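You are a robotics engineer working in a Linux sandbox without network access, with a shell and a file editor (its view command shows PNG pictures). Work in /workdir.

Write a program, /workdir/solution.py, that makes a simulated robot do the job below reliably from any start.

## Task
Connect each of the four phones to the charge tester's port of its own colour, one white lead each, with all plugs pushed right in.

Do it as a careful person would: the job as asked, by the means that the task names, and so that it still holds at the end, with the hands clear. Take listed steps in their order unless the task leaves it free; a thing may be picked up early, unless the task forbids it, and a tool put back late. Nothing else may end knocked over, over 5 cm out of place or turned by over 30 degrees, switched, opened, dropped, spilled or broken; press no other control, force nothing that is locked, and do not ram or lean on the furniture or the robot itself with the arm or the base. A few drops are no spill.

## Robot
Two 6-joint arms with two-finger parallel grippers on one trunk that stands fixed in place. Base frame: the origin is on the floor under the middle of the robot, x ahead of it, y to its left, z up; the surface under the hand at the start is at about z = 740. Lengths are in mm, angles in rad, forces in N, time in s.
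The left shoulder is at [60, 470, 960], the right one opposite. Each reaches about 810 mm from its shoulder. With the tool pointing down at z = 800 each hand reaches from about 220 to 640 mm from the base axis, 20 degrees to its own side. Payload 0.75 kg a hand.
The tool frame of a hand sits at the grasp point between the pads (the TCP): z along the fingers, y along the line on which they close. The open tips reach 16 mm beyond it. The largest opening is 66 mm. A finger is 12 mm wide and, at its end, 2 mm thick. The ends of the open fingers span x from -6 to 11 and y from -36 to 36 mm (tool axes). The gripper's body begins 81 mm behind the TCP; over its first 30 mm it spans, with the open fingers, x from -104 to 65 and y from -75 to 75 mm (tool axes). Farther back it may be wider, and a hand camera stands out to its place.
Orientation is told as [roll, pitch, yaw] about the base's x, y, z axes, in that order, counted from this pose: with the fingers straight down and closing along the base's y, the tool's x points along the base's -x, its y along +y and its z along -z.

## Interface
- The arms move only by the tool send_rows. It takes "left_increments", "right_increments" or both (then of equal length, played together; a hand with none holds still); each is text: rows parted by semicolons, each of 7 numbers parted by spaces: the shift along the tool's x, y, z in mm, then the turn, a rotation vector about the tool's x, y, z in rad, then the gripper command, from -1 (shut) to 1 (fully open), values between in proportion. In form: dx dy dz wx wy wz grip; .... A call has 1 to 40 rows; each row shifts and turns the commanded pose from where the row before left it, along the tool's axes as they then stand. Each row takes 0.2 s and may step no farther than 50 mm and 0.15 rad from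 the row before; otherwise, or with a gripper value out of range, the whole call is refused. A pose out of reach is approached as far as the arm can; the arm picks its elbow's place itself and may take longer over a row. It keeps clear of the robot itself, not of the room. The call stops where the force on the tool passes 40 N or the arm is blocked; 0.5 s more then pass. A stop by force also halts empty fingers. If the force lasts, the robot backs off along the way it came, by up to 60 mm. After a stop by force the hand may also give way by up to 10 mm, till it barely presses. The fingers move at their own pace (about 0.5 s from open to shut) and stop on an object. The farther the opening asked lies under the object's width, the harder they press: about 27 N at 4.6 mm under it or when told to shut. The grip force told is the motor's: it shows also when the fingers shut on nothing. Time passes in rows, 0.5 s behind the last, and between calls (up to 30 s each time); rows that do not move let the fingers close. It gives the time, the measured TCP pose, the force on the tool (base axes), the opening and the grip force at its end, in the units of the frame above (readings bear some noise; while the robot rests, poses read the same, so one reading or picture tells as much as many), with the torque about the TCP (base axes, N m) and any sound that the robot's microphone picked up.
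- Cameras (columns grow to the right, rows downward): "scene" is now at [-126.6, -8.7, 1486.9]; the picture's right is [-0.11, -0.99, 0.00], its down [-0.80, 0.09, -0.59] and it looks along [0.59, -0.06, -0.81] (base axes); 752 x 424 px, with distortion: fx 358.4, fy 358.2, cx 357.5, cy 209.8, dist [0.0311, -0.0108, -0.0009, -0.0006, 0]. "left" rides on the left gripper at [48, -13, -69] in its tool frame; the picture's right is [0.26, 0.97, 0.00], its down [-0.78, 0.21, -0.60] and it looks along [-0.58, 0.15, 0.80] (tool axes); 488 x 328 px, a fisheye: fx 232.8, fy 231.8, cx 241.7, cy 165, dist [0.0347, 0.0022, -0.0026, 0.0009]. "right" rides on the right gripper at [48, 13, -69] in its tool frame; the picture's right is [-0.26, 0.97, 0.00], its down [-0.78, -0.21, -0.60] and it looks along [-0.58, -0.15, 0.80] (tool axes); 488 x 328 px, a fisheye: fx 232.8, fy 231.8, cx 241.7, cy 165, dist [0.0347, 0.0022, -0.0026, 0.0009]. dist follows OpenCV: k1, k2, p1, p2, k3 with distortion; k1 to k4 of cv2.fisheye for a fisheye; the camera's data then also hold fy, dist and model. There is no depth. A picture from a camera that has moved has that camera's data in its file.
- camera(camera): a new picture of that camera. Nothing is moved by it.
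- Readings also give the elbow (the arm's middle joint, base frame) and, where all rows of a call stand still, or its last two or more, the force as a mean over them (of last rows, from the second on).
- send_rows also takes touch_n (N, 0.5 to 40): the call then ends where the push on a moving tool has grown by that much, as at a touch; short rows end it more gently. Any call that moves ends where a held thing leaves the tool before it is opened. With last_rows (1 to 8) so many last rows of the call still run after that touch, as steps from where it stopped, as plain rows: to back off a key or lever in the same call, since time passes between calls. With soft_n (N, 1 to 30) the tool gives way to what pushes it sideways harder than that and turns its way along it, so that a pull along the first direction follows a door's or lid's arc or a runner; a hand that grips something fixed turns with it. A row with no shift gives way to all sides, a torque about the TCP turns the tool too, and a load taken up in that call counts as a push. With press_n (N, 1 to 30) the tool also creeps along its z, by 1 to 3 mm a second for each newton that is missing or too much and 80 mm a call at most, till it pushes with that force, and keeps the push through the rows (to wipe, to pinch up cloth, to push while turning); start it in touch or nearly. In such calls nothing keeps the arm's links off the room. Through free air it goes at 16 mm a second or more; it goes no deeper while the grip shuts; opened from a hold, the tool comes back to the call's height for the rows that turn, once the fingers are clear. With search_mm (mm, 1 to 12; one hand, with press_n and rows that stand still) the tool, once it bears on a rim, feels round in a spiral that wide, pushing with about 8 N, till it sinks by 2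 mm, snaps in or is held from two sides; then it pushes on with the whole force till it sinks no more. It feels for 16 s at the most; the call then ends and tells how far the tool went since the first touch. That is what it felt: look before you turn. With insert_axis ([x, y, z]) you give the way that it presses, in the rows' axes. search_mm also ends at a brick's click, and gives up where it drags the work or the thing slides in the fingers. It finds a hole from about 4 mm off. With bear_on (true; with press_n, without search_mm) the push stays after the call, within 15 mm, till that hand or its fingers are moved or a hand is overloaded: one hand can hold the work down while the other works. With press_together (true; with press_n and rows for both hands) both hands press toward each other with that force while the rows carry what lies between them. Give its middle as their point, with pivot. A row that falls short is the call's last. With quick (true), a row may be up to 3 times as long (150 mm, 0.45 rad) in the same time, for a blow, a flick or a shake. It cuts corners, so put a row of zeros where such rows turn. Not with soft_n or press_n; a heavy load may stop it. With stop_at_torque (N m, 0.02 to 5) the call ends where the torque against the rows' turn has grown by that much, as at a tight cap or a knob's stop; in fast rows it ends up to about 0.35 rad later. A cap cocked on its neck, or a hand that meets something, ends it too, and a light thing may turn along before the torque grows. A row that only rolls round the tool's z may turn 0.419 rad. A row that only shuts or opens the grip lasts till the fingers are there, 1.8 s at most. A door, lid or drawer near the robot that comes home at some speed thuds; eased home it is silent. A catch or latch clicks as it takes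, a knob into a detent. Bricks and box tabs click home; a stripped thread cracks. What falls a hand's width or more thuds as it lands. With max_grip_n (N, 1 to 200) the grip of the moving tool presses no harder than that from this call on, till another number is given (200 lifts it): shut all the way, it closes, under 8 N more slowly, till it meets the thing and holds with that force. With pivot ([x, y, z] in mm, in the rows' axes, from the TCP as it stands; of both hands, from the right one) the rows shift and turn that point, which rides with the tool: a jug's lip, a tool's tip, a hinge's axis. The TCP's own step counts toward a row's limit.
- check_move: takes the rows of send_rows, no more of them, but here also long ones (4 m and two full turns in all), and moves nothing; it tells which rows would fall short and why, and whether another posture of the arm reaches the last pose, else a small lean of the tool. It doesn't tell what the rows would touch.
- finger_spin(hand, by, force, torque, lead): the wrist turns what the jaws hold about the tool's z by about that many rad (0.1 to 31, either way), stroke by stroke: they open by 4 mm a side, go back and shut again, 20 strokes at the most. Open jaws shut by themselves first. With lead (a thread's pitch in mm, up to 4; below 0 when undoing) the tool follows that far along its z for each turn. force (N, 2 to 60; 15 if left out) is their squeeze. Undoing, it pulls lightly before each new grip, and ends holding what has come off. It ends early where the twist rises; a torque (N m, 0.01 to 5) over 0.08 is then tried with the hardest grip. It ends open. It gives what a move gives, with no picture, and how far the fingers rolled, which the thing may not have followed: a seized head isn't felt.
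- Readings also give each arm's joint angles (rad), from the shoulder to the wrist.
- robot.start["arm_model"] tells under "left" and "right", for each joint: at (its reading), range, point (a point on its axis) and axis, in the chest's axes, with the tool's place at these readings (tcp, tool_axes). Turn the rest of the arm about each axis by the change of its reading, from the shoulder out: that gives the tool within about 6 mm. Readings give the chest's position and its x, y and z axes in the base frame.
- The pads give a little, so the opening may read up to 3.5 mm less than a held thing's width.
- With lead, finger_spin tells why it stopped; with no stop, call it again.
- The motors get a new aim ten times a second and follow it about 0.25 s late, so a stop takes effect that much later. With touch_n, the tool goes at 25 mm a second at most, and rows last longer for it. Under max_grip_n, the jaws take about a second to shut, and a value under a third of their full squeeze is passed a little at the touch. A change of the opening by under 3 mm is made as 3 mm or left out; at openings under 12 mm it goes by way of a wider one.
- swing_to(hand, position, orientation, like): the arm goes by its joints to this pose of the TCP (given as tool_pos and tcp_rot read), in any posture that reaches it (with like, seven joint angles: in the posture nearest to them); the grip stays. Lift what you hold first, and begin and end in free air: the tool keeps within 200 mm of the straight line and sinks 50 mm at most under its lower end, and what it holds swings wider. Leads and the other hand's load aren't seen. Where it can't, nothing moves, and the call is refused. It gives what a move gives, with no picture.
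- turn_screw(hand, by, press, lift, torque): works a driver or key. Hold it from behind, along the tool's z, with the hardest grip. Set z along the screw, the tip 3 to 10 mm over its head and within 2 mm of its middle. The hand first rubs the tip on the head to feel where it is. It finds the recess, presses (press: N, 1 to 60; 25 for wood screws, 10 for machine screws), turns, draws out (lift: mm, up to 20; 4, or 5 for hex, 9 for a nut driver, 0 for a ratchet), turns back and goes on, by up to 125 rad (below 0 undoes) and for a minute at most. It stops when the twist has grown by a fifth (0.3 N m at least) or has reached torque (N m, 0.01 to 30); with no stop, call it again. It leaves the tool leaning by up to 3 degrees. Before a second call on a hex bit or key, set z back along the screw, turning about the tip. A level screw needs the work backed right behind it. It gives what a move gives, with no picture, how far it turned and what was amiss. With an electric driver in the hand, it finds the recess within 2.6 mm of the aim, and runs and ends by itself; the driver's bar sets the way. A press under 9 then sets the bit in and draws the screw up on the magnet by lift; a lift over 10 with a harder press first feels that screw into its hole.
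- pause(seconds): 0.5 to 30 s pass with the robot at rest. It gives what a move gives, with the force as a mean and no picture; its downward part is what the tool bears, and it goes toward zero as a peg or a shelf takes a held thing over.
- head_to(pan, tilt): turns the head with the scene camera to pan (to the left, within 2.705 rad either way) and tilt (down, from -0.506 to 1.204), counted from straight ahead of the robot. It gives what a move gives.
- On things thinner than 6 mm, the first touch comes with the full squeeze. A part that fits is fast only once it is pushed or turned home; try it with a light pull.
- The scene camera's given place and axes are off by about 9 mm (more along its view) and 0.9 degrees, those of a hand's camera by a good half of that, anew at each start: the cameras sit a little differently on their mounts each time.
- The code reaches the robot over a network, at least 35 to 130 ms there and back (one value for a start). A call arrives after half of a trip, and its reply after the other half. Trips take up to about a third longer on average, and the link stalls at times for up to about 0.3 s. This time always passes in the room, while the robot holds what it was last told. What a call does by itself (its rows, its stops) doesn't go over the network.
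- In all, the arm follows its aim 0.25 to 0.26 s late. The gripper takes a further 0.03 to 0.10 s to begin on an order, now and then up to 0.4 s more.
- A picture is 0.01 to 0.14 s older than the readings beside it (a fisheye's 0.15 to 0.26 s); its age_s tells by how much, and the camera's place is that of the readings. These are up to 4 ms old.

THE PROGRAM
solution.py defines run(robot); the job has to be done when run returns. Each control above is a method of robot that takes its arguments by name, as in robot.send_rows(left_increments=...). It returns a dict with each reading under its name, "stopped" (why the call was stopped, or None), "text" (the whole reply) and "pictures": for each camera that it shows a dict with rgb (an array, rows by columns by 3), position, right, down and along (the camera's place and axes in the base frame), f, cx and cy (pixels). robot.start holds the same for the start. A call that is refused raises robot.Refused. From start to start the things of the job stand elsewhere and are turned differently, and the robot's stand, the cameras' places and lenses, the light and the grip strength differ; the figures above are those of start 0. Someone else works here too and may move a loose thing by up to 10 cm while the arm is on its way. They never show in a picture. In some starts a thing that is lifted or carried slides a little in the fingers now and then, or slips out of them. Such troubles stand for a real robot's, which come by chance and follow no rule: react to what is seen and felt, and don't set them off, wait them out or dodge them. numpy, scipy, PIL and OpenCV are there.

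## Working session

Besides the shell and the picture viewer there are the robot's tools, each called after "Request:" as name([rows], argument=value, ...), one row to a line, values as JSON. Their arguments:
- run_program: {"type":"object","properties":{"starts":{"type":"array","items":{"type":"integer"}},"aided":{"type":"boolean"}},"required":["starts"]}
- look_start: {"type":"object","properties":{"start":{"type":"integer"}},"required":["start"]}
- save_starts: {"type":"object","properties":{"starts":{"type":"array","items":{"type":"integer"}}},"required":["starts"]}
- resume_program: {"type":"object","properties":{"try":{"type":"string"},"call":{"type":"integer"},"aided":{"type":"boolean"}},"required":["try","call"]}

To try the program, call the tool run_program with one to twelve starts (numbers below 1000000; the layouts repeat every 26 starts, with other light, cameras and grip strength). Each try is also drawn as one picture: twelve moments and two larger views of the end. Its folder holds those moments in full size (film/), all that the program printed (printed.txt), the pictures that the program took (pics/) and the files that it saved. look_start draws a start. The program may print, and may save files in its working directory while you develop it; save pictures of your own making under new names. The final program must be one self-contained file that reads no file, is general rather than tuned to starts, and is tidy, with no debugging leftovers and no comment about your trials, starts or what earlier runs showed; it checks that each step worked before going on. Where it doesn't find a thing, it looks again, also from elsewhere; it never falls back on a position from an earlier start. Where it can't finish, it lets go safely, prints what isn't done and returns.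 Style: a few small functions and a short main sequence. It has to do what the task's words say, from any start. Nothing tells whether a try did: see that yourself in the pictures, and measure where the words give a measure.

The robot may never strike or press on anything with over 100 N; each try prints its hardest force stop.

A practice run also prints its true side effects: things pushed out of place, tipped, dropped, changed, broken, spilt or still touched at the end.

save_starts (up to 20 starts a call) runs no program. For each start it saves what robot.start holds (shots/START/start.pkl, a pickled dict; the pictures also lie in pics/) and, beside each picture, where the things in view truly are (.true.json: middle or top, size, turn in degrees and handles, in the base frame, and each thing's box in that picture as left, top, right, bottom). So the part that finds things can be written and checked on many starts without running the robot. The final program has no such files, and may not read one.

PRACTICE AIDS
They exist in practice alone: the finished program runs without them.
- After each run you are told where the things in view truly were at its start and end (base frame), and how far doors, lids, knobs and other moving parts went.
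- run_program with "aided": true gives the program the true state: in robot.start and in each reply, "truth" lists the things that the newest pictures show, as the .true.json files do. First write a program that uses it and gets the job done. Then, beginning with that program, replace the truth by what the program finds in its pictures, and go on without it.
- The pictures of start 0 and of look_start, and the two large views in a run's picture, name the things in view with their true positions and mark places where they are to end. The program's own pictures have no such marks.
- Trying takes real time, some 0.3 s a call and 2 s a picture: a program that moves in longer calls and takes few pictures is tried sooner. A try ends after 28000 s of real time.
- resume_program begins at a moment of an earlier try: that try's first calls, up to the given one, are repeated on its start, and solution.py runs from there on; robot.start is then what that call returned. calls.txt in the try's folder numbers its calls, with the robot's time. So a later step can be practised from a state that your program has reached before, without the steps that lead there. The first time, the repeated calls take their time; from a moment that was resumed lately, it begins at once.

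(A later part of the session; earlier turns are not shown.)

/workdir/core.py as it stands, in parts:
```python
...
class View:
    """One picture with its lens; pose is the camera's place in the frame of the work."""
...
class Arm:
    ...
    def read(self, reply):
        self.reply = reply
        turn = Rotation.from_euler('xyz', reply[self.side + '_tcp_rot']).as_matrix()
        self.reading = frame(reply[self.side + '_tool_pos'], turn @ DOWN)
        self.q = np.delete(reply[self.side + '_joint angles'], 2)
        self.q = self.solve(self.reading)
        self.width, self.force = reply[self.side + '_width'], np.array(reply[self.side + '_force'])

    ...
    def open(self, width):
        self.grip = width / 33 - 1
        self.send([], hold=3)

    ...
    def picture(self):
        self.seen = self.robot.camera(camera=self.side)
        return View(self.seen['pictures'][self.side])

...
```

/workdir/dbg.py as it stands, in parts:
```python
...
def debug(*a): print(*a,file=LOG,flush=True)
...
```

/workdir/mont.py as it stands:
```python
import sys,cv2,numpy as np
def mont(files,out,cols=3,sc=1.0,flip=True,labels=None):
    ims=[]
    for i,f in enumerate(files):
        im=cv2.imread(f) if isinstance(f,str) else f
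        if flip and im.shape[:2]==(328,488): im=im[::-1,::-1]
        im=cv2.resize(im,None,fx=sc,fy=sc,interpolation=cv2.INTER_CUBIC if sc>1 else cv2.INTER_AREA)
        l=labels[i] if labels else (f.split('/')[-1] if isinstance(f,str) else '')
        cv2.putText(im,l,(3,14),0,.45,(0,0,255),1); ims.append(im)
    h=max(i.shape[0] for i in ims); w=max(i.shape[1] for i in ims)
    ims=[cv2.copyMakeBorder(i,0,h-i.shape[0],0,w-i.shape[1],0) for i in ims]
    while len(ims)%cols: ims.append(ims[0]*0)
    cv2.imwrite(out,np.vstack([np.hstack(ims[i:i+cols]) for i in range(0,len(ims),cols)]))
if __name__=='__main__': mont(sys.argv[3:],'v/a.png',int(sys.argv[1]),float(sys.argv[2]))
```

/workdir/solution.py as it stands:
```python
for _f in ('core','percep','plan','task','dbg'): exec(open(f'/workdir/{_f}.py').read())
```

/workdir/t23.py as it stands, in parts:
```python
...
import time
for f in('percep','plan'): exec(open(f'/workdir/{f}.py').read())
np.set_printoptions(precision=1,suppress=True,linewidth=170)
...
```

```bash
cd /workdir && cat task.py dbg.py
```

```text
# ---------------------------------------------------------------- the steps

class Stuck(Exception):
    """The job can't be taken any further."""


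def locate_bench(robot):
    """Looks for the tester and the phones, turning the head until they are seen."""
    for pan, tilt in ((0, 0.9), (0.3, 0.8), (-0.3, 0.8), (0, 0.7), (0, 1.0)):
        if found := find_bench(View(robot.camera(camera='scene')['pictures']['scene'])):
            return found
        robot.head_to(pan=pan, tilt=tilt)
    raise Stuck('the tester and the phones were not found')


def learn_errors(arm, bench, phones):
    """Lets an arm learn its errors by looking at the bench from several places."""
    arm.state[:4], arm.bench = np.r_[bench[:3, 3], heading(bench)], bench_outline(phones)
    side, middle = arm.sign, -bench[1, 3]
    views = [View(arm.robot.start['pictures'][arm.side]), arm.picture()]
    for x, y in ((-80, 110), (-130, 60), (-60, 170), (-150, 150)):
        arm.move(leaning([x, middle + side * y, 130], 0, 0.2), hold=2, step=45)
        views.append(arm.picture())
        if arm.calibrate(views) and arm.look(0.18).good:
            break
    else:
        raise Stuck(f'the {arm.side} camera does not find the tester')
    for place, yaw, tilt in (([-50, side * 200, 70], 0, 0.3), ([-45, middle + side * 50, 55], 0, 0.5),
                             ([-150, side * 170, 90], -side * 0.4, 0.1)):
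        arm.move(leaning(place, yaw, tilt), hold=2, step=45)
        arm.look(0.02)
    arm.park()


def set_up(robot, arms):
    """Finds the bench; gives the pose of each port in its frame."""
    for arm in arms:
        arm.park()
    bench, phones = locate_bench(robot)
    for arm in arms:
        learn_errors(arm, bench, phones)
    return {(colour, kind): frame([0, y, z]) for colour in TESTER_PORTS
            for kind, y, z in (('large', TESTER_PORTS[colour], 32), ('small', phones[colour], 29))}


def make_room(arms, arm):
    for other in arms:
        if other is not arm:
            other.park()


def photograph_table(arms, offset):
    """Pictures from above that together show the whole table in front of the bench."""
    views, spots = [], [(-170, 280), (-100, 170), (-170, 60), (-170, -60), (-100, -170), (-170, -280)]
    for x, y in spots if arms[1].parked else spots[::-1]:
        options = [(arm, level([x + offset, y + offset, 0]) @ twist(-arm.sign * roll * np.eye(6)[3]) @ leaning(200 * Z, 0, -0.45))
                   for roll in (0.1, 0.2, 0.3, 0.4) for arm in arms]
        arm, hand = max(options, key=lambda option: min(option[0].ease(option[1]), 0.28))
        make_room(arms, arm)
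        arm.grip = 1.0
        arm.move(hand, hold=2, step=45, turn=0.14)
        views.append(view := arm.look())
        view.mask, view.white = cv2.dilate(view.mask, np.ones((7, 7))), whiteness(view)
    return views


def survey(arms, ports):
    """The leads as they lie now and the colours that are still free; looks again from elsewhere if one is missed."""
    for offset in (0, 35, -35):
        views = photograph_table(arms, offset)
        seated = seated_plugs(views, ports)
        leads = find_leads(views, seated)
        SURVEY(arms, views, leads, seated, ports)  # debug
        if len(leads) == 4 and all(lead.doubt < 20 for lead in leads):
            break
    return leads, [colour for colour in TESTER_PORTS if all(plug.colour != colour for plug in seated)]


def grip_pose(pose, tilt, above=0.0):
    """Where the hand takes a plug that lies on the table or sits in a port, or stands that much above it."""
    x, y, z = carry(pose, -13 * X)
    return leaning([x, y, above + (z if z > 20 else 4)], heading(pose), tilt)


def choose_arm(arms, poses_at, tilts):
    """The arm and the tilt with which some poses are reached with the most ease; the other arm makes room."""
    def worth(option):
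        return min(0.25, *map(option[0].ease, poses_at(option[1]))) - 0.05 * abs(option[1] - 0.3)
    arm, tilt = max(((arm, tilt) for arm in arms for tilt in tilts), key=worth)
    debug('grip', arm.side, round(tilt, 2), round(worth((arm, tilt)), 2))
    make_room(arms, arm)
    return arm, tilt


def let_go(arm, width):
    arm.open(width + 12)
    arm.move(frame([-3, 0, 15]) @ arm.hand(), frame([-20, 0, 110]) @ arm.hand())


def pull_clear(arms, grip, goal):
    """Takes a cable at grip and lays it down at goal."""
    def at(pose, tilt, above):
        return leaning([*pose[:2, 3], above], heading(pose), tilt)
    arm, tilt = choose_arm(arms, lambda tilt: (at(grip, tilt, 1), at(goal, tilt, 1)), (0.2, 0.1, 0, -0.1, -0.2, 0.3))
    arm.grip = 18 / 33 - 1
    arm.move(at(grip, tilt, 100), step=45, turn=0.14)
    arm.move(at(grip, tilt, 30), hold=2, step=20)
    view = arm.look()
    overlay(view, 'cable')  # debug
    for above in (11, 0.8):
        arm.steer(at(grip, tilt, above), step=5, hold=1)
        arm.settle(at(grip, tilt, above), 1.5, tries=2)
    arm.open(0)
    debug('cable width', arm.width, arm.force)
    if 0.5 < arm.width < 7:
        arm.move(at(grip, tilt, 12), at(goal, tilt, 16), at(goal, tilt, 5), hold=1, step=10)
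        overlay(arm.look(), 'laid')  # debug
    let_go(arm, 6)


def pick_up(arm, plug, tilt):
    """Closes the fingers on a plug; tells whether they hold it."""
    arm.grip = (plug.width + 14) / 33 - 1
    arm.move(grip_pose(plug.pose, tilt, 100), step=45, turn=0.14)
    arm.move(grip_pose(plug.pose, tilt, 26), hold=2, step=20)
    for above, within in ((11, 3), (0.5, 1.5)):
        share = plug.refit(view := arm.look(), [1, 1, 0.5, 0.01, 0.01, 0.02])
        SHOW(view, 'pick', arm, plug)  # debug
        if share < 0.35:
            return False
        arm.steer(grip_pose(plug.pose, tilt, above), step=5, hold=1)
        arm.settle(grip_pose(plug.pose, tilt, above), within, tries=3)
    arm.open(0)
    debug('closed', arm.width, plug.width)
    plug.held = inv(arm.hand()) @ plug.pose
    plug.held[1, 3] = 0
    return holds(arm, plug)


def holds(arm, plug):
    return abs(arm.width + 1.15 - plug.width) < 1.0


def check_grip(arm, plug, slide):
    """Looks how the plug now sits between the fingers."""
    view = arm.look()
    plug.pose = arm.hand() @ plug.held
    plug.refit(view, slide * np.array([1, 0.2, 0.7, 0.003, 0.04, 0.005]))
    SHOW(view, 'held', arm, plug)  # debug
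    plug.held = inv(arm.hand()) @ plug.pose


def press(arm):
    """Pushes straight ahead with a growing force; tells whether the plug snapped home."""
    aim, start, base, snapped = arm.solve(arm.command), arm.hand(), arm.q, False
    for force in (5, 10, 15, 19, 23, 26, 29, 31, 31):
        depth = arm.hand()[0, 3] - start[0, 3]
        relaxed = aim + arm.joints_for(frame(depth * X) @ start) - base
        moved = arm.send([arm.forward(relaxed + force * arm.forward(arm.q)[1][0] / STIFFNESS)[0]], step=2)
        snapped = 'snap' in arm.reply['text']
        debug('PUSH', force, gap(start @ frame(PAD), arm.hand() @ frame(PAD))[:3], arm.force, snapped, arm.reply['stopped'])
        if snapped or not moved or norm(arm.force) > 33 or force > 20 and depth < 1:
            break
    if moved:
        arm.send([arm.forward(relaxed)[0]], hold=1)
    return snapped


def push_in(arm, plug, port):
    """Carries the held plug to the port and pushes it home; tells whether it is."""
    def at(depth, above=0):
        return port @ frame([depth - plug.shell, 0, above]) @ inv(plug.held)

    def tip():
        return carry(plug.held, plug.shell * X)

    def miss():
        return carry(arm.hand(), tip()) - port[:3, 3]

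    check_grip(arm, plug, 1.0)
    arm.move(frame([-8, 0, 50]) @ arm.hand(), step=20)
    for _ in range(3):
        arm.move(at(-42, 28), at(-22), hold=1, step=15)
        if not holds(arm, plug):
            return False
        check_grip(arm, plug, 1.5)
        arm.steer(at(-13), tip())
        arm.steer(at(-7.5), tip(), hold=1)
        check_grip(arm, plug, 0.5)
        TRUTH(arm, plug)  # debug
        for depth in (-4, -1.5, 1):
            before = miss()  # debug
            arm.steer(frame(0.3 * miss() * [0, 1, 1]) @ at(depth), tip(), step=2)
        first = miss()  # debug
        snapped = press(arm)
        debug('ENTER', plug.kind, before, first, miss(), 0, arm.force, snapped)
        if snapped:
            return True
        arm.move(at(-15), step=8)
    return False


def connect(arms, plug, port):
    """Takes a loose plug to a port; if it does not go in, lays it back where it was."""
    arm, tilt = choose_arm(arms, lambda tilt: (grip_pose(plug.pose, tilt), grip_pose(port, tilt)), TILTS)
    done = False
    if pick_up(arm, plug, tilt):
        source = arm.hand()
        done = push_in(arm, plug, port)
        if not done and holds(arm, plug):
            arm.move(frame([-25, 0, 25]) @ arm.hand(), frame(45 * Z) @ source, frame(3 * Z) @ source, step=15)
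    let_go(arm, plug.width)
    return done


TILTS = np.arange(0.17, 0.62, 0.04)


def make_sure(arms, kind, port):
    """Looks closely at a plug in its port and presses it home if it stands out; tells whether it is right in."""
    arm, tilt = choose_arm(arms, lambda tilt: [grip_pose(port, tilt)], TILTS)
    for attempt in range(3):
        arm.grip = 1.0
        arm.move(frame(12 * X) @ grip_pose(port, tilt, 40), hold=2, step=30)
        plug = Plug(kind, port, [3, 0.5, 0.5, 0.02, 0.05, 0.06])
        share = plug.refit(view := arm.look())
        SHOW(view, 'seat', arm, plug)  # debug
        debug('SEAT', plug.pose[:3, 3] - port[:3, 3], round(share, 2))
        TRUTH(arm, plug)  # debug
        if plug.pose[0, 3] > -1.2 or attempt == 2:
            return share > 0.3 and plug.pose[0, 3] > -1.2
        if pick_up(arm, plug, tilt):
            press(arm)
        let_go(arm, plug.width)


def connect_all(arms, ports):
    """Works through the leads, looking anew before each move; gives the leads as they lie in the end."""
    pulls = 0
    for _ in range(32):
        leads, colours = survey(arms, ports)
        if not any(lead.loose for lead in leads):
            break
        order = choose_order(leads, ports, colours)
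        lead, colour = order[0]
        plug = min(lead.loose, key=lambda plug: abs(norm(ports[colour, plug.kind][:3, 3] - lead.partner(plug).middle) - 140))
        blocking = in_the_way(order, leads, ports)
        debug('=== order', [c for _, c in order], 'blocking', [(r, p.kind) for r, p in blocking], 'next', colour, plug.kind, 'pic', NPIC[0] + 1)
        if blocking and pulls < 4:
            rank, plug = blocking[pulls % len(blocking)]
            pull_clear(arms, *clear_place(plug, rank, order, leads, ports))
            pulls += 1
        else:
            done = connect(arms, plug, ports[colour, plug.kind])
            debug('DONE' if done else 'FAILED')
            pulls = 0
    return leads


def run(robot):
    arms, good = [Arm(robot, side) for side in ('left', 'right')], []
    try:
        ports = set_up(robot, arms)
        joined = [lead.colour for lead in connect_all(arms, ports) if not lead.loose and lead.doubt < 20]
        good = [(colour, kind) for (colour, kind), port in sorted(ports.items(), key=lambda item: item[1][1, 3])
                if colour in joined and make_sure(arms, kind, port)]
    except (Stuck, robot.Refused) as reason:
        print('Stopped early:', reason)
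    for arm in arms:
        arm.park()
    missing = [colour for colour in TESTER_PORTS if any((colour, kind) not in good for kind in PLUGS)]
    print('Not connected: ' + ', '.join(missing) if missing else 'All four phones are connected.')
import pickle
np.set_printoptions(precision=2, suppress=True, linewidth=170)
LOG=open('dbg.txt','w')
def debug(*a): print(*a,file=LOG,flush=True)
NPIC=[0]
def overlay(view,name,*things,s=2,mask=True):
    im=cv2.resize(view.shot['rgb'][...,::-1],None,fx=s,fy=s,interpolation=cv2.INTER_CUBIC)
    m=getattr(view,'mask',None)
    for k,(pose,outline) in enumerate(things):
        e,uv,n=lay(view,inv(view.pose)@pose,outline,m if k==0 else None)
        for u in uv: cv2.circle(im,tuple(int(x) for x in ((u+.5)*s-.5)*16),12,((255,0,255),(0,0,255),(0,255,0))[min(k,2)],-1,cv2.LINE_AA,4)
    if m is not None and mask:
        for c in cv2.findContours(m,cv2.RETR_LIST,cv2.CHAIN_APPROX_NONE)[0]: cv2.polylines(im,[c*s+s//2],True,(0,120,120))
    NPIC[0]+=1
    cv2.imwrite(f'o{NPIC[0]:03d}_{name}.jpg',im[::-1,::-1] if view.fisheye else im,[1,92])
def origin(arm):
    s=arm.state; return np.array([478 if s[0]<503 else 528,round((s[1]-25)/50)*50+25,740])
def TRUTH(arm,plug):
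    th=[t for t in arm.seen.get('truth',[]) if t['name']==plug.kind+' plug']
    if not th: return
    c=carry(plug.pose,-(12 if plug.kind=='large' else 13)*X); t=min(th,key=lambda t:norm(t['centre']-origin(arm)-c))
    debug('TRUE',arm.side,plug.kind,c-(t['centre']-origin(arm)),round(np.degrees(heading(plug.pose))-t['yaw']-90,1),'pitch',round(np.degrees(untwist(plug.pose)[4]),1),t.get('tilt'),t.get('foot_top_z'))
PORTLOG=[];ALT=[];MARGIN=[]
NS=[0]
def SHOW(view,name,arm,plug): overlay(view,name,(np.eye(4),arm.bench),(plug.pose,plug_outline(plug.kind,(inv(plug.pose)@view.pose)[:3,3])))
def SURVEY(arms,views,leads,seated,ports):
    T=[]
    if 'truth' in arms[0].seen:
        th=[t for t in arms[0].robot.camera(camera='scene')['truth'] if 'plug' in t['name']]; o=origin(arms[0])
        T=[(t['name'].split()[0],level(np.array(t['centre'])-o,np.radians(t['yaw']+90))@frame((12 if 'large' in t['name'] else 13)*X)) for t in th]
    L=[(l.colour,l.course,l.trace,[(p.kind,p.pose,p.doubt,p.colour) for p in l.plugs]) for l in leads]
    pickle.dump(([(v.shot,v.pose,v.mask) for v in views],T,L,ports),open(f'survey{NS[0]:02d}.pkl','wb'))
    debug('SURVEY',NS[0],len(seated),[(l.colour,int(l.trace),int(l.doubt),[p.middle[:2].astype(int).tolist() for p in l.loose]) for l in leads]); NS[0]+=1
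```

```bash
cd /workdir && cat > build.py <<'E'
import re,sys,ast
out=[]
for f in ('core','percep','plan','task'):
    for l in open(f'/workdir/{f}.py').read().rstrip('\n').split('\n'):
        s=l.strip()
        if s.startswith('debug(') or s.endswith('# debug'): continue
        l=l.replace("return View(self.seen['pictures'][self.side])","return View(self.robot.camera(camera=self.side)['pictures'][self.side])")
        if s.startswith('self.seen = '): continue
        out.append(l)
    out+=['','']
src='\n'.join(out).rstrip('\n')+'\n'
ast.parse(src)
open('/workdir/final.py','w').write(src)
if len(sys.argv)>1 and sys.argv[1]=='final':
    open('/workdir/solution.py','w').write(src)
else:
    open('/workdir/solution.py','w').write("for _f in ('core','percep','plan','task','dbg'): exec(open(f'/workdir/{_f}.py').read())\n")
print(len(src.split('\n')),'lines')
E
python build.py && grep -n "debug\|SHOW\|overlay\|TRUTH" final.py; ls runs; cat runs/015_start2/dbg.txt | grep -n "SEAT\|===" | head -30; for s in 3 14 9 11 0; do echo $s; grep -A1 SEAT runs/015_start$s/dbg.txt | grep -v '^--' | paste - - | cut -c1-150; done
```

```text
982 lines
002_start1
004_start0
005_start0
006_start0
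006_start4
007_start0
008_start14
008_start2
008_start20
008_start22
008_start25
008_start8
009_start14
009_start2
010_start14
010_start2
010_start5
010_start7
011_start2
011_start7
012_start14
012_start2
012_start20
012_start5
012_start7
013_start14
013_start2
013_start20
013_start5
013_start7
014_start1
014_start11
014_start14
014_start3
014_start6
014_start9
015_start0
015_start11
015_start14
015_start2
015_start3
015_start9
19:=== order ['green', 'red', 'yellow', 'blue'] blocking [] next green small pic 1
54:=== order ['green', 'yellow', 'blue', 'red'] blocking [] next green large pic 6
91:=== order ['yellow', 'blue', 'red'] blocking [] next yellow small pic 11
128:=== order ['yellow', 'blue', 'red'] blocking [] next yellow large pic 16
163:=== order ['blue', 'red'] blocking [] next blue small pic 21
197:=== order ['blue', 'red'] blocking [] next blue large pic 26
235:=== order ['red'] blocking [(0, 'large')] next red small pic 31
252:=== order ['red'] blocking [] next red small pic 33
293:=== order ['red'] blocking [] next red large pic 38
372:=== order ['red'] blocking [(0, 'large')] next red small pic 47
389:=== order ['red'] blocking [] next red large pic 49
404:=== order ['red'] blocking [] next red large pic 51
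416:=== order ['red'] blocking [] next red large pic 52
428:=== order ['red'] blocking [] next red large pic 53
446:=== order ['red'] blocking [] next red large pic 55
458:=== order ['red'] blocking [] next red large pic 56
470:=== order ['red'] blocking [] next red large pic 57
482:=== order ['red'] blocking [] next red large pic 58
494:=== order ['red'] blocking [] next red large pic 59
506:=== order ['red'] blocking [] next red large pic 60
518:=== order ['red'] blocking [] next red large pic 61
530:=== order ['red'] blocking [] next red large pic 62
542:=== order ['red'] blocking [] next red large pic 63
554:=== order ['red'] blocking [] next red large pic 64
566:=== order ['red'] blocking [] next red large pic 65
578:=== order ['red'] blocking [] next red large pic 66
590:=== order ['red'] blocking [] next red large pic 67
602:=== order ['red'] blocking [] next red large pic 68
614:=== order ['red'] blocking [] next red large pic 69
626:=== order ['red'] blocking [] next red large pic 70
3
SEAT [ 0.1  -0.2   0.08] 0.77	TRUE right small [0.1  0.82 1.21] -0.1 pitch 0.6 91 [764.0, 773.0]
SEAT [ 0.21 -0.43  0.1 ] 0.83	TRUE right small [0.21 0.61 0.36] -0.2 pitch 1.1 89 [765.0, 773.0]
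SEAT [ 0.05 -0.11 -0.07] 0.79	TRUE right large [ 0.05 -0.08  0.1 ] -0.2 pitch 0.8 90 [767.0, 777.0]
SEAT [ 0.01 -0.19  0.04] 0.79	TRUE right large [ 0.01 -0.12  0.07] -0.3 pitch 0.1 91 [767.0, 777.0]
SEAT [ 0.16  0.17 -0.17] 0.79	TRUE right large [ 0.16  0.25 -0.06] -0.4 pitch 0.6 90 [767.0, 777.0]
SEAT [-0.08  0.45 -0.06] 0.68	TRUE left large [-0.08  0.38 -0.07] 0.4 pitch -0.1 91 [767.0, 777.0]
SEAT [0.2  0.12 0.15] 0.74	TRUE left small [0.2  0.22 0.18] -0.4 pitch 0.2 90 [765.0, 773.0]
SEAT [0.2  0.58 0.1 ] 0.74	TRUE left small [0.21 0.55 0.3 ] 0.1 pitch 0.9 90 [765.0, 773.0]
14
SEAT [ 0.28 -0.19  0.08] 0.77	TRUE right small [0.28 0.85 0.19] -0.2 pitch 0.5 90 [765.0, 773.0]
SEAT [ 0.22 -0.36  0.12] 0.83	TRUE right small [0.22 0.68 0.05] -0.2 pitch -0.3 90 [765.0, 773.0]
SEAT [ 0.03 -0.19  0.  ] 0.79	TRUE right large [ 0.03 -0.11  0.17] -0.3 pitch 0.8 90 [767.0, 777.0]
SEAT [-0.03 -0.28  0.06] 0.79	TRUE right large [-0.03 -0.15 -0.06] -0.6 pitch -0.6 91 [767.0, 777.0]
SEAT [ 0.2  -0.09 -0.18] 0.72	TRUE left large [ 0.2  -0.2  -0.17] 0.5 pitch 0.0 90 [767.0, 777.0]
SEAT [-0.07  0.22  0.17] 0.68	TRUE left large [-0.06  0.32  0.61] -0.5 pitch 2.1 88 [767.0, 778.0]
SEAT [0.26 0.43 0.2 ] 0.74	TRUE left small [0.26 0.42 0.34] 0.0 pitch 0.6 90 [765.0, 773.0]
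SEAT [0.1  0.36 0.12] 0.72	TRUE left small [0.1  0.34 0.2 ] 0.1 pitch 0.3 91 [764.0, 773.0]
9
SEAT [-0.14 -0.37  0.17] 0.74	TRUE right small [-0.14  0.58  0.45] 0.2 pitch 1.2 91 [764.0, 773.0]
SEAT [ 0.47 -0.34  0.1 ] 0.87	TRUE right small [0.47 0.71 0.08] -0.2 pitch -0.1 90 [765.0, 773.0]
SEAT [-0.53  0.52  0.03] 0.79	TRUE left large [ 0.51  0.22 -0.39] -0.4 pitch 2.8 87 [767.0, 778.0]
SEAT [-0.09  0.52 -0.04] 0.79	TRUE left large [-0.09  0.5   0.17] 0.1 pitch 1.0 90 [767.0, 777.0]
SEAT [-0.19  0.36 -0.33] 0.79	TRUE left large [-0.19  0.19 -0.24] -0.1 pitch 0.4 91 [767.0, 777.0]
SEAT [ 0.22  0.27 -0.23] 0.74	TRUE left large [ 0.22  0.29 -0.23] -0.1 pitch -0.0 91 [767.0, 777.0]
SEAT [ 0.34  0.43 -0.1 ] 0.77	TRUE left small [ 0.35 -0.49  0.01] -0.3 pitch 0.5 90 [765.0, 773.0]
SEAT [ 0.43  0.33 -0.13] 0.74	TRUE left small [0.43 0.32 0.02] 0.0 pitch 0.6 90 [765.0, 773.0]
11
SEAT [ 0.23 -0.4  -0.01] 0.77	TRUE right small [0.23 0.58 0.15] 0.1 pitch 0.7 90 [765.0, 773.0]
SEAT [ 0.21 -0.29 -0.01] 0.79	TRUE right small [0.21 0.65 0.02] 0.3 pitch 0.1 90 [764.0, 773.0]
SEAT [ 0.06 -0.13 -0.22] 0.77	TRUE right large [ 0.06 -0.15 -0.35] 0.1 pitch -0.6 90 [767.0, 777.0]
SEAT [ 0.03 -0.22  0.04] 0.85	TRUE right large [ 0.04 -0.21 -0.6 ] -0.1 pitch 1.7 88 [767.0, 778.0]
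SEAT [ 0.13 -0.04 -0.19] 0.79	TRUE left large [ 0.13 -0.1   0.02] 0.3 pitch 1.0 89 [767.0, 777.0]
SEAT [ 0.18  0.46 -0.17] 0.77	TRUE left large [ 0.18  0.45 -0.09] 0.0 pitch 0.4 90 [767.0, 777.0]
SEAT [0.27 0.37 0.12] 0.79	TRUE left small [0.27 0.42 0.33] -0.2 pitch 0.9 90 [765.0, 773.0]
SEAT [0.08 0.48 0.11] 0.77	TRUE left small [ 0.08 -0.53  0.41] 0.1 pitch 1.3 91 [764.0, 773.0]
0
SEAT [ 0.16 -0.36  0.08] 0.77	TRUE right small [ 0.17 -0.31  0.31] -0.2 pitch 1.0 90 [764.0, 773.0]
SEAT [ 0.19 -0.35  0.05] 0.85	TRUE right small [0.19 0.69 0.17] -0.1 pitch 0.5 90 [765.0, 773.0]
SEAT [ 0.07 -0.04 -0.15] 0.81	TRUE right large [ 0.07 -0.08 -0.09] 0.2 pitch 0.3 90 [767.0, 777.0]
SEAT [ 0.05 -0.15 -0.11] 0.81	TRUE right large [ 0.06 -0.12  0.13] -0.2 pitch 1.2 89 [767.0, 777.0]
SEAT [-0.31 -0.23  0.03] 0.79	TRUE right large [-0.3   0.58  0.51] -0.1 pitch 2.3 89 [767.0, 778.0]
SEAT [-0.2   0.32  0.02] 0.68	TRUE left large [-0.19  0.35  0.39] -0.1 pitch 1.8 90 [767.0, 777.0]
SEAT [0.2  0.29 0.17] 0.74	TRUE left small [0.2  0.22 0.38] 0.3 pitch 0.9 91 [764.0, 773.0]
SEAT [0.04 0.3  0.2 ] 0.74	TRUE left small [ 0.04 -0.72  0.56] 0.1 pitch 1.6 90 [765.0, 773.0]
```

```bash
cd /workdir && ls runs/015_start9 | grep -v '^o0\|survey' ; cat runs/015_start9/printed.txt | cut -c1-1500 | head -40; sed -n 235,390p runs/015_start2/dbg.txt | cut -c1-170
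```

```text
calls.txt
dbg.txt
film
film.png
pics
printed.txt
solution.py
All four phones are connected.
=== order ['red'] blocking [(0, 'large')] next red small pic 31
clear_place [-141.64   92.6 ] -> [-189.2   148.96] slack 0 [0. 0. 0. 0. 0. 0. 0. 0. 0. 0. 0.]
grip left 0.3 0.25
left look 0.91 124 [-0.12  0.74 -0.41 -0.03  0.11  0.07]
steer [-0.96 -1.42  0.36] [-0.24  0.26 -0.24] [ 3. 17.  6.  4. -7.  0.] [  4.  54.   7. -15. -39.  22.] [-1.   1.4  1.7]
steer [-0.39 -0.21  1.4 ] [ 0.07  0.15 -0.01] [ 3. 16.  3.  8. -1. -3.] [ 0.  0. -2.  9. -1. -8.] [ 0.  -0.9  1.2]
steer [ 1.46 -1.66  0.02] [-0.37 -0.31 -0.09] [ 3. 18.  1.  4. -8. -1.] [  0.  18.  -4.  -1. -12.   3.] [-3.7  7.9  3.7]
steer [ 1.07 -0.04 -0.05] [-0.06 -0.24  0.23] [  2.  19.  -0.  -2. -10.   6.] [-0.  2. -2. -4. -8.  2.] [-3.9  4.9  3. ]
cable width 1.3 [-3.8  7.9  3.7]
left look 0.12 3 [-0.04  0.01 -0.05  0.04  0.01 -0.01]
left look 0.87 124 [-0.04 -0.48  0.09 -0.03 -0.13 -0.06]
left look 0.81 187 [-0.04  0.04 -0.21  0.    0.02 -0.1 ]
right look 0.84 391 [0.13 0.21 0.22 0.01 0.04 0.  ]
right look 0.78 298 [ 0.22 -0.22  0.05  0.    0.04  0.  ]
right look 0.8 179 [-0.27  0.14 -0.26  0.01 -0.12  0.  ]
right look 0.82 105 [-0.26  0.02 -0.34 -0.03 -0.04 -0.06]
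SURVEY 7 6 [('yellow', 1, 1, []), ('green', 1, 1, []), ('blue', 1, 1, []), (None, 7, 10, [[-183, 149], [-177, 269]])]
=== order ['red'] blocking [] next red small pic 33
grip left 0.29 0.25
left look 1.0 21 [ 0.27 -0.18  0.89 -0.18 -0.05  0.02]
refit small 0.64 [ 1.06  0.08  0.6   1.   -0.56  0.85] [-165.32  272.65    4.62    0.87    0.47   15.88]
steer [ 0.22  1.32 -0.82] [ 0.39 -0.21  0.62] [  3.  20.   8. -15.   1.  19.] [ -0.  55.   6. -22. -34.  35.] [ 1.3 -1.3  2. ]
left look 0.0 0 [ 0.  0.  0. -0.  0. -0.]
refit small 0.64 [-0.36 -0.36 -0.72  0.59 -0.09 -0.45] [-165.57  272.21    3.9     1.47    0.46   15.42]
steer [-0.94 -2.45  0.3 ] [-0.38  0.18 -0.34] [ 5. 20.  6. -7. -3.  9.] [  2.  28.  -0. -23. -19.  28.] [-0.5  0.4  2. ]
steer [ 1.44 -1.69  1.84] [-0.42 -0.31  0.01] [ 5. 17.  4. -9. -5. 12.] [  2.   0.  -3.   9.  -2. -10.] [-2.7  3.9  2. ]
steer [ 0.87 -0.44  1.13] [-0.3  -0.1  -0.12] [ 4. 17. -1. -7.  2.  8.] [ 1.  0. -8. -1.  8.  2.] [-3.1  3.8  0.8]
closed 10.8 12
left look 0.0 0 [ 0. -0. -0. -0.  0. -0.]
refit small 0.45 [-0.03 -0.14 -0.51 -0.23 -1.19 -0.27] [-165.44  271.62    3.38    1.39   -0.76   15.14]
left look 0.73 95 [-0.54 -0.34  1.67 -0.08  0.09 -0.07]
refit small 0.49 [ 0.73 -0.02 -0.46 -0.14 -1.78  0.06] [-30.54 242.67  35.96  -0.48  -1.39   0.19]
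steer [-1.98  1.52 -1.34] [0.57 0.56 0.14] [ -2.  13.   0. -10.   0.   3.] [-22.  44. -67.  27.  40. -47.] [-6.3  4.8  1.6]
steer [0.03 0.47 0.79] [ 0.   -0.14  0.14] [ -1.  10.   4. -13.  -1.   7.] [ -6.  16. -30.   4.  26. -10.] [-6.6  5.5  1.1]
left look 0.71 78 [ 0.46  0.05  0.26  0.02  0.01 -0.01]
refit small 0.55 [ 0.2   0.02 -0.28 -0.15 -0.67 -0.01] [-13.87 244.61  28.2   -0.13  -0.52  -0.16]
TRUE left small [ 4.13 -0.35 -0.92] -0.2 pitch -0.5 87 [764.0, 774.0]
steer [ 0.41 -0.29 -0.82] [0.12 0.12 0.08] [ -1.  15.  -4. -13.   4.   8.] [ -5.  11. -26.   9.  22. -11.] [-6.   4.8  0.6]
steer [ 0.29  0.31 -0.04] [-0.1  -0.15 -0.34] [ -2.  13.   2. -13.  -3.   2.] [ -3.  11. -20.   2.  12.  -5.] [-5.8  4.5  1.3]
steer [ 0.44 -1.68  0.7 ] [-0.28 -0.29  0.19] [ -0.  12.   2. -14.  -8.   9.] [ -4.   4.  -7.   2.  -2. -11.] [-5.4  4.3  1.7]
PUSH 5 [3.74 2.23 0.19] [-5.8  2.9  1. ] False None
PUSH 10 [ 4.38  1.47 -0.2 ] [-21.2   8.6   4.7] False None
PUSH 15 [ 4.55  1.25 -0.39] [-26.3  10.2   5.9] False None
PUSH 19 [ 4.69  1.17 -0.49] [-25.1   4.5   6.2] False None
PUSH 23 [ 5.11  0.85 -0.59] [-25.5   3.8   6.6] False None
PUSH 26 [ 5.39  1.03 -0.7 ] [-31.4   6.1   5.2] False None
PUSH 29 [ 6.21  1.11 -0.41] [-31.2   4.4   4.6] False None
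PUSH 31 [10.92  1.24  1.97] [-28.7   3.7   6.1] False None
PUSH 31 [27.47  6.02  8.39] [-20.9   2.9   2.8] False None
ENTER small [-1.79 -0.26  0.22] [ 0.56  1.6  -0.64] [18.56 -0.66  4.48] 0 [ 1.4 -0.8  2.5] False
FAILED
left look 0.83 111 [-0.39  0.03 -0.04  0.07  0.06  0.11]
left look 0.81 186 [-0.05 -0.4  -0.2   0.07  0.02 -0.07]
right look 0.84 392 [ 0.37  0.03  0.43 -0.03  0.09  0.09]
right look 0.78 299 [ 0.21 -0.04  0.06  0.06  0.11 -0.01]
right look 0.79 177 [-0.35  0.03 -0.15  0.01 -0.16  0.  ]
right look 0.81 103 [-0.39 -0.05 -0.32 -0.03 -0.04 -0.06]
SURVEY 8 6 [('yellow', 1, 1, []), ('green', 1, 1, []), ('blue', 1, 1, []), (None, 2, 3, [[-173, 133], [-63, 247]])]
=== order ['red'] blocking [] next red large pic 38
grip right 0.17 0.09
right look 0.54 20 [-0.36 -0.63 -0.18 -0.08 -0.    0.01]
refit large 0.66 [-0.89  1.65  0.11 -0.23 -1.17  1.76] [-169.6   123.5     3.99   -0.83   -0.62  -75.14]
steer [0.44 2.34 2.16] [ 0.72 -0.26  0.41] [ -0. -10.  24.  13. -16.  -5.] [ -0.  26.  11.   8. -29. -27.] [-1.9 -5.   1. ]
steer [0.41 1.04 3.34] [ 0.36 -0.27  0.07] [  0. -11.  14.  12.  -7.  -6.] [ 1.  0. -8.  1.  0. -6.] [-1.1 -1.4  0.7]
steer [0.32 0.05 0.54] [ 0.36 -0.28  0.04] [  1. -13.  16.  11.  -8.  -6.] [  1.   0. -11.  -1.  10.  -1.] [ -5.5 -10.5   1.6]
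right look 0.8 8 [-0.11 -0.02 -0.18 -0.03  0.02  0.01]
refit large 0.68 [-0.52  0.16  0.62  0.13 -0.83  0.63] [-169.57  124.06    4.6    -1.27   -1.4   -74.5 ]
steer [-0.94 -1.95 -3.63] [-0.54  0.29  0.17] [ 1. -6. 15. 10. -4. -9.] [  1.   6.  21.  -3. -36.  -6.] [1.  2.7 2.2]
steer [ 0.54  0.47 -0.45] [ 0.09 -0.19 -0.13] [ 1. -5. 14.  9. -7. -6.] [-0.  7. -0. -0.  4. -3.] [-1.9 -1.9  1.9]
closed 14.8 16
right look 0.88 7 [-0.01 -0.01 -0.02 -0.01  0.    0.  ]
refit large 0.49 [ 0.62  0.06 -0.32  0.06 -0.05  0.19] [-169.92  123.31    4.3    -1.25   -1.49  -74.31]
right look 0.68 180 [-0.47  0.02  0.38  0.06  0.09  0.09]
refit large 0.57 [-0.13 -0.05  0.32 -0.33 -2.33 -0.13] [-32.86  67.25  33.35  -1.02  -2.54  -0.14]
steer [-0.69 -0.84 -0.43] [-0.42  0.23  0.  ] [ -4.   9. -16.  12.   8. -10.] [ -28.   71. -143.   53.   85.  -52.] [-8.7 -8.9  0.8]
steer [ 0.43 -0.93  0.92] [-0.17 -0.06 -0.04] [ -4.   8. -16.   9.  11.  -9.] [ -6.  31. -60.  -1.  37.  -9.] [-10.3  -8.6   0.6]
right look 0.61 175 [ 0.13  0.33 -0.19  0.   -0.02 -0.02]
refit large 0.6 [ 0.17 -0.06 -0.26 -0.16 -0.75  0.06] [-16.63  70.19  30.64   0.01  -0.7    0.07]
TRUE right large [0.37 0.17 0.49] 0.1 pitch -0.7 90 [766.0, 775.0]
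steer [-0.68  0.31 -0.53] [ 0.23  0.24 -0.26] [ -5.   7. -14.  15.   9.  -6.] [ -8.  28. -61.  10.  41. -12.] [-8.8 -9.4 -0.8]
steer [ 0.55 -0.84 -0.34] [ 0.1  -0.17  0.01] [-6. -0.  3. 14. -3. -7.] [ -4.  12. -24.   6.  13.  -1.] [-9.9 -9.8  0. ]
steer [ 0.73 -0.82 -0.54] [ 0.09 -0.4   0.05] [ -7. -13.  31.  10. -24.  -7.] [ -4.  10. -19.  -0.   5.  -4.] [-10.3  -9.3   0.5]
PUSH 5 [ 0.57 -0.13 -7.28] [1.2 6.2 3.6] False None
PUSH 10 [ 1.73 -1.53 -6.76] [-16.7  -6.7  -3.9] False None
PUSH 15 [ 2.51 -1.22 -6.64] [-8.3  7.4  2.2] False None
PUSH 19 [ 2.43 -1.24 -6.52] [-25.5  -5.1  -3.3] False None
PUSH 23 [  3.95  -1.17 -11.03] [-10.7  12.   -0.2] False None
PUSH 26 [  3.82  -1.23 -10.79] [-17.9   6.   -3.9] False None
PUSH 29 [  4.74  -1.14 -12.14] [-10.   15.    1.8] False None
PUSH 31 [  4.93  -1.16 -11.75] [-30.6  -4.1  -8.3] False None
PUSH 31 [  5.13  -1.16 -11.85] [-16.1   8.5  -2.4] False None
ENTER large [-2.05  0.85  0.39] [0.27 1.07 0.65] [  2.99  -0.63 -10.17] 0 [-9.9 -8.5 -2.8] False
right look 0.71 190 [ 0.13 -0.24  0.09  0.01  0.02 -0.  ]
refit large 0.53 [ 1.15 -0.02  0.97 -0.18 -1.03 -0.18] [-30.86  68.33  33.85  -0.72  -1.23  -0.38]
steer [-1.27  0.58 -0.32] [0.12 0.23 0.01] [ -4.   1.   2.  15.  -6. -11.] [-19.  51. -98.  28.  51. -35.] [-8.5 -9.1  0.8]
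steer [-0.33 -0.63 -0.05] [-0.1  -0.28 -0.23] [ -2.  -8.  19.  10. -17.  -4.] [ -6.  27. -54.   5.  28.  -8.] [-6.9 -5.9  1.3]
right look 0.61 169 [-0.22 -0.08 -0.15 -0.04 -0.01 -0.03]
refit large 0.53 [-0.1  -0.03  0.13 -0.11 -0.07 -0.12] [-16.49  69.48  32.08  -0.05   0.21   0.08]
TRUE right large [ 1.51  0.46 -0.88] 0.1 pitch 0.2 115 [760.0, 786.0]
steer [ 0.95 -0.68 -0.18] [-0.08 -0.09 -0.11] [ -4.  -6.  16.   8. -16.  -3.] [ -4.  14. -27.  -2.  10.  -3.] [-9.1 -9.6  0.4]
steer [-0.44 -0.68  0.45] [ 0.02 -0.09 -0.17] [ -3. -16.  35.   6. -26.   1.] [ -4.  19. -37.  -2.  18.  -2.] [-10.4  -9.1   0.7]
steer [ 0.64 -0.04 -0.02] [-0.07  0.31  0.14] [-5. -2.  7. 10. -7. -5.] [ -3.   8. -16.  -1.   7.  -0.] [2.9 3.1 1.6]
PUSH 5 [ 3.33 -3.45  0.2 ] [-13.6 -10.7   0.3] False None
PUSH 10 [ 3.31 -3.24 -2.82] [-21.5 -10.6   0.9] False None
PUSH 15 [ 3.97 -2.7  -4.73] [-23.4  -6.9   0.1] False None
PUSH 19 [ 4.27 -2.56 -6.1 ] [-25.6  -5.9  -0.8] False None
PUSH 23 [ 5.17 -2.85 -7.  ] [-17.4   4.9  -0.7] False None
PUSH 26 [ 5.16 -2.95 -6.89] [-33.8  -7.1  -2. ] False None
ENTER large [-1.06  0.93 -0.39] [ 0.36  0.32 -0.1 ] [ 5.27 -2.98 -9.87] 0 [1.2 2.6 1.1] False
right look 0.69 182 [ 0.19 -0.06 -0.07 -0.04  0.01  0.04]
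refit large 0.3 [-0.37 -0.04  0.08 -0.08 -0.19 -0.06] [-31.78  68.75  33.61  -0.43  -0.65  -0.29]
steer [-1.17  1.12 -0.18] [0.07 0.1  0.02] [ -2.   7.  -9.  13.   4. -10.] [-17.  50. -95.  16.  47. -27.] [-8.7 -7.7 -0.1]
steer [ 0.03 -0.62  0.69] [ 0.05  0.1  -0.05] [ -4.   4.  -6.  15.   4. -11.] [ -5.  29. -58.   3.  29.  -7.] [-9.1 -9.3  0.7]
right look 0.62 172 [-0.06  0.19 -0.14  0.02  0.01 -0.02]
refit large 0.3 [ 0.02  0.    0.03 -0.07 -0.02 -0.03] [-16.56  69.8   31.18  -0.1   -0.1   -0.  ]
TRUE right large [ 1.44 -0.2  -0.85] -0.0 pitch -0.1 124 [757.0, 788.0]
steer [ 0.05 -0.14 -0.32] [-0.16 -0.17 -0.19] [-2.  5. -5. 10.  3. -6.] [ -6.  17. -37.   3.  19.  -7.] [-9.3 -8.4  0.4]
steer [ 0.29 -0.27  0.57] [-0.06 -0.29 -0.23] [-1. -1.  4.  6. -4.  0.] [ -2.  15. -30.  -4.  15.   2.] [-8.6 -9.3  1.1]
steer [ 0.27 -0.67 -1.12] [-0.16  0.11  0.03] [-2.  5. -4.  5.  2. -1.] [ -2.  13. -26.  -4.  11.   2.] [-9.4 -9.   0.4]
PUSH 5 [ 4.33 -3.21 -0.57] [-7.6 -4.3  1.1] False None
PUSH 10 [ 4.62 -2.93 -0.92] [-10.4   0.2   3.3] False None
PUSH 15 [ 6.41 -0.64  6.58] [-25.3  -9.2   2.9] False None
PUSH 19 [ 8.12 -0.57  1.72] [-24.4  -5.5  -3.1] False None
PUSH 23 [13.54  1.51 20.24] [-21.3  -0.1  -0.4] False None
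PUSH 26 [ 42.24 -40.48  84.47] [ 1.4  1.5 -4.1] False None
PUSH 29 [ 67.59 -40.14  77.82] [-0.8  0.3  0.9] False None
PUSH 31 [ 81.82 -53.31  90.38] [ 0.8  0.1 -2.2] False None
PUSH 31 [ 89.33 -56.61 119.07] [6.9 5.6 3.4] False None
ENTER large [-1.79  0.38 -0.54] [0.73 0.78 0.96] [ 53.89 -20.92 120.9 ] 0 [ 0.7 -0.7 -2.5] False
FAILED
right look 0.82 107 [ 0.27 -0.06  0.14 -0.   -0.17 -0.06]
right look 0.81 180 [-0.38  0.1  -0.34  0.   -0.11  0.02]
right look 0.78 308 [ 0.59 -0.3  -0.05  0.02  0.14 -0.  ]
right look 0.84 394 [ 0.05 -0.16  0.36 -0.06  0.1   0.04]
left look 0.82 185 [ 0.05 -0.24  0.04  0.06 -0.02 -0.02]
left look 0.84 114 [ 0.    0.    0.06  0.03 -0.05  0.1 ]
SURVEY 9 6 [('yellow', 1, 1, []), ('green', 1, 1, []), ('blue', 1, 1, []), (None, 4, 6, [[-183, 242], [-76, 238]])]
=== order ['red'] blocking [(0, 'large')] next red small pic 47
clear_place [-183.75  242.68] -> [-179.32  187.24] slack 0 [0. 0. 0. 0. 0. 0. 0. 0. 0. 0. 0.]
grip left 0.3 0.25
left look 0.73 93 [ 0.42  0.25 -0.45  0.22  0.42 -0.22]
steer [-0.76 -0.1  -1.72] [ 0.44 -0.15  0.13] [  7.  20.   9. -13.  -8.  15.] [  5.  54.  21.  22. -62. -25.] [ 1.8 -0.9  2. ]
steer [ 0.64 -0.54  1.24] [-0.26  0.16  0.13] [ 4. 18.  7. -5. -5.  9.] [  5.   4.  -2. -16.  -1.  19.] [-0.4  0.7  1.2]
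steer [ 1.48 -1.25 -0.68] [-0.46 -0.09  0.11] [  2.  22.   5.   7. -13.  -3.] [ -3.  23.  -2.  21. -19. -21.] [-5.2  7.9  7.5]
steer [ 0.94 -0.89 -0.57] [-0.04 -0.35 -0.08] [  4.  24.   3.   3. -18.  -1.] [ -2.   4.  -2.  12.  -7. -12.] [-7.4 11.5 12. ]
cable width 1.5 [-5.4  9.6 11.4]
left look 0.36 32 [-0.29  0.18 -0.03  0.07  0.05 -0.11]
left look 0.83 111 [-0.06 -0.32  0.36  0.03 -0.12  0.02]
left look 0.81 184 [ 0.15 -0.19 -0.13  0.16 -0.09 -0.08]
right look 0.85 398 [ 0.24 -0.03  0.17  0.01  0.02  0.01]
right look 0.77 310 [ 0.23 -0.    0.02  0.03  0.05  0.02]
right look 0.79 177 [-0.5  -0.   -0.1   0.   -0.08  0.01]
right look 0.82 107 [-0.34 -0.08 -0.32 -0.03 -0.07 -0.08]
SURVEY 10 6 [('yellow', 1, 1, []), ('green', 1, 1, []), ('blue', 1, 1, []), (None, 3, 6, [[-188, 194], [-77, 238]])]
=== order ['red'] blocking [] next red large pic 49
grip right 0.41 0.24
```

```bash
cd /workdir && cat > t30.py <<'E'
import re,glob,sys,numpy as np
np.set_printoptions(precision=1,suppress=True,linewidth=170)
rows=[]
for f in sorted(sum((glob.glob(f'runs/{r}_start*/dbg.txt') for r in sys.argv[1:]),[])):
    P=[];g=None
    for l in open(f):
        if l.startswith('grip'): g=l.split()[1:]
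        if l.startswith('PUSH'):
            m=re.findall(r'\[([^\]]*)\]',l); P.append((int(l.split()[1]),np.array(m[0].split(),float),np.array(m[1].split(),float)))
        if l.startswith('ENTER'):
            m=[np.array(x.split(),float) for x in re.findall(r'\[([^\]]*)\]',l)]
            rows.append((f,l.split()[1],g,m[1],P,'True' in l)); P=[]
for kind in ('large','small'):
    R=[r for r in rows if r[1]==kind and r[5]]
    print(kind,len(R),'fail',sum(r[1]==kind and not r[5] for r in rows))
    for k,F in enumerate((5,10,15,19,23,26,29,31,31)):
        d=np.array([r[3][0]+r[4][k][1][0] for r in R if len(r[4])>k+1])
        s=sum(len(r[4])==k+1 for r in R)
        print(F,'snap here',s,'depth before snap',np.percentile(d,[0,10,50,90,100]) if len(d) else '')
    print('final',np.percentile([r[3][0]+r[4][-1][1][0] for r in R],[0,10,50,90,100]))
    print('drift y',np.percentile([max(abs(p[1][1]) for p in r[4]) for r in R],[50,90,100]),'z',np.percentile([max(abs(p[1][2]) for p in r[4]) for r in R],[50,90,100]))
    print('first y,z',np.percentile([abs(r[3][1:]) for r in R],[50,90,100],axis=0).T)
print(np.percentile([float(r[2][2]) for r in rows],[0,2,5,10,20,50]))
print([(r[0][5:-8],r[1],r[2]) for r in rows if not r[5] or float(r[2][2])<0.2])
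E
python t30.py 014 015
```

```text
large 47 fail 3
5 snap here 0 depth before snap [0.4 1.4 2.2 3.2 4.2]
10 snap here 0 depth before snap [2.3 2.9 3.8 5.  5.6]
15 snap here 0 depth before snap [3.5 4.5 5.4 6.6 6.8]
19 snap here 26 depth before snap [4.9 5.2 6.2 8.8 8.9]
23 snap here 19 depth before snap [6.7 6.9 7.4 7.9 8. ]
26 snap here 1 depth before snap [7.6 7.6 7.6 7.6 7.6]
29 snap here 0 depth before snap [7.7 7.7 7.7 7.7 7.7]
31 snap here 1 depth before snap 
31 snap here 0 depth before snap 
final [ 7.5  8.9 10.  10.9 12.2]
drift y [0.6 1.5 2. ] z [0.4 0.7 1.1]
first y,z [[0.5 1.2 1.5]
 [0.3 0.6 1.1]]
small 47 fail 3
5 snap here 0 depth before snap [0.4 0.9 1.6 2.5 3.6]
10 snap here 0 depth before snap [0.7 1.9 2.5 3.4 4.4]
15 snap here 0 depth before snap [2.5 3.3 4.  5.  5.6]
19 snap here 34 depth before snap [4.4 4.5 5.2 6.2 6.4]
23 snap here 13 depth before snap 
26 snap here 0 depth before snap 
29 snap here 0 depth before snap 
31 snap here 0 depth before snap 
31 snap here 0 depth before snap 
final [ 6.6  7.1  7.8  8.7 10.2]
drift y [0.9 1.4 1.9] z [0.5 1.  1.5]
first y,z [[0.3 0.9 1.3]
 [0.3 0.7 1.2]]
[0.  0.  0.1 0.1 0.2 0.2]
[('014_start1', 'large', ['right', '0.29', '0.18']), ('014_start1', 'large', ['left', '0.61', '0.11']), ('014_start11', 'large', ['right', '0.53', '0.11']), ('014_start11', 'large', ['right', '0.41', '0.13']), ('014_start14', 'small', ['left', '0.57', '0.08']), ('014_start14', 'large', ['right', '0.61', '0.1']), ('014_start3', 'small', ['left', '0.61', '0.05']), ('014_start3', 'large', ['left', '0.61', '0.09']), ('014_start3', 'small', ['right', '0.17', '0.22']), ('014_start6', 'large', ['right', '0.61', '0.15']), ('014_start9', 'large', ['left', '0.61', '0.16']), ('015_start11', 'large', ['right', '0.61', '0.13']), ('015_start11',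 'large', ['right', '0.37', '0.09']), ('015_start14', 'small', ['left', '0.61', '0.18']), ('015_start14', 'large', ['right', '0.61', '0.11']), ('015_start2', 'small', ['left', '0.29', '0.25']), ('015_start2', 'large', ['right', '0.17', '0.09']), ('015_start2', 'large', ['right', '0.17', '0.09']), ('015_start2', 'large', ['right', '0.17', '0.09']), ('015_start3', 'small', ['left', '0.57', '0.04']), ('015_start3', 'small', ['left', '0.57', '0.04']), ('015_start3', 'large', ['left', '0.61', '0.09']), ('015_start9', 'large', ['left', '0.61', '0.16'])]
```

```bash
cd /workdir && cat crop.py && python crop.py runs/015_start2 4 1 34 35 36 37 40 41 42 44 2>&1 | tail -2
```

```text
import sys,glob,cv2
from mont import mont
D=sys.argv[1]; cols=int(sys.argv[2]); mode=sys.argv[3]; fs=[glob.glob(f'{D}/o{int(i):03d}_*')[0] for i in sys.argv[4:]]
ims=[cv2.imread(f) for f in fs]
if mode=='c': ims=[i[240:560,290:690] for i in ims]; sc=1.1
else: sc=float(mode)
mont(ims,'v/a.png',cols,sc,labels=[f.split('/')[-1] for f in fs])
```

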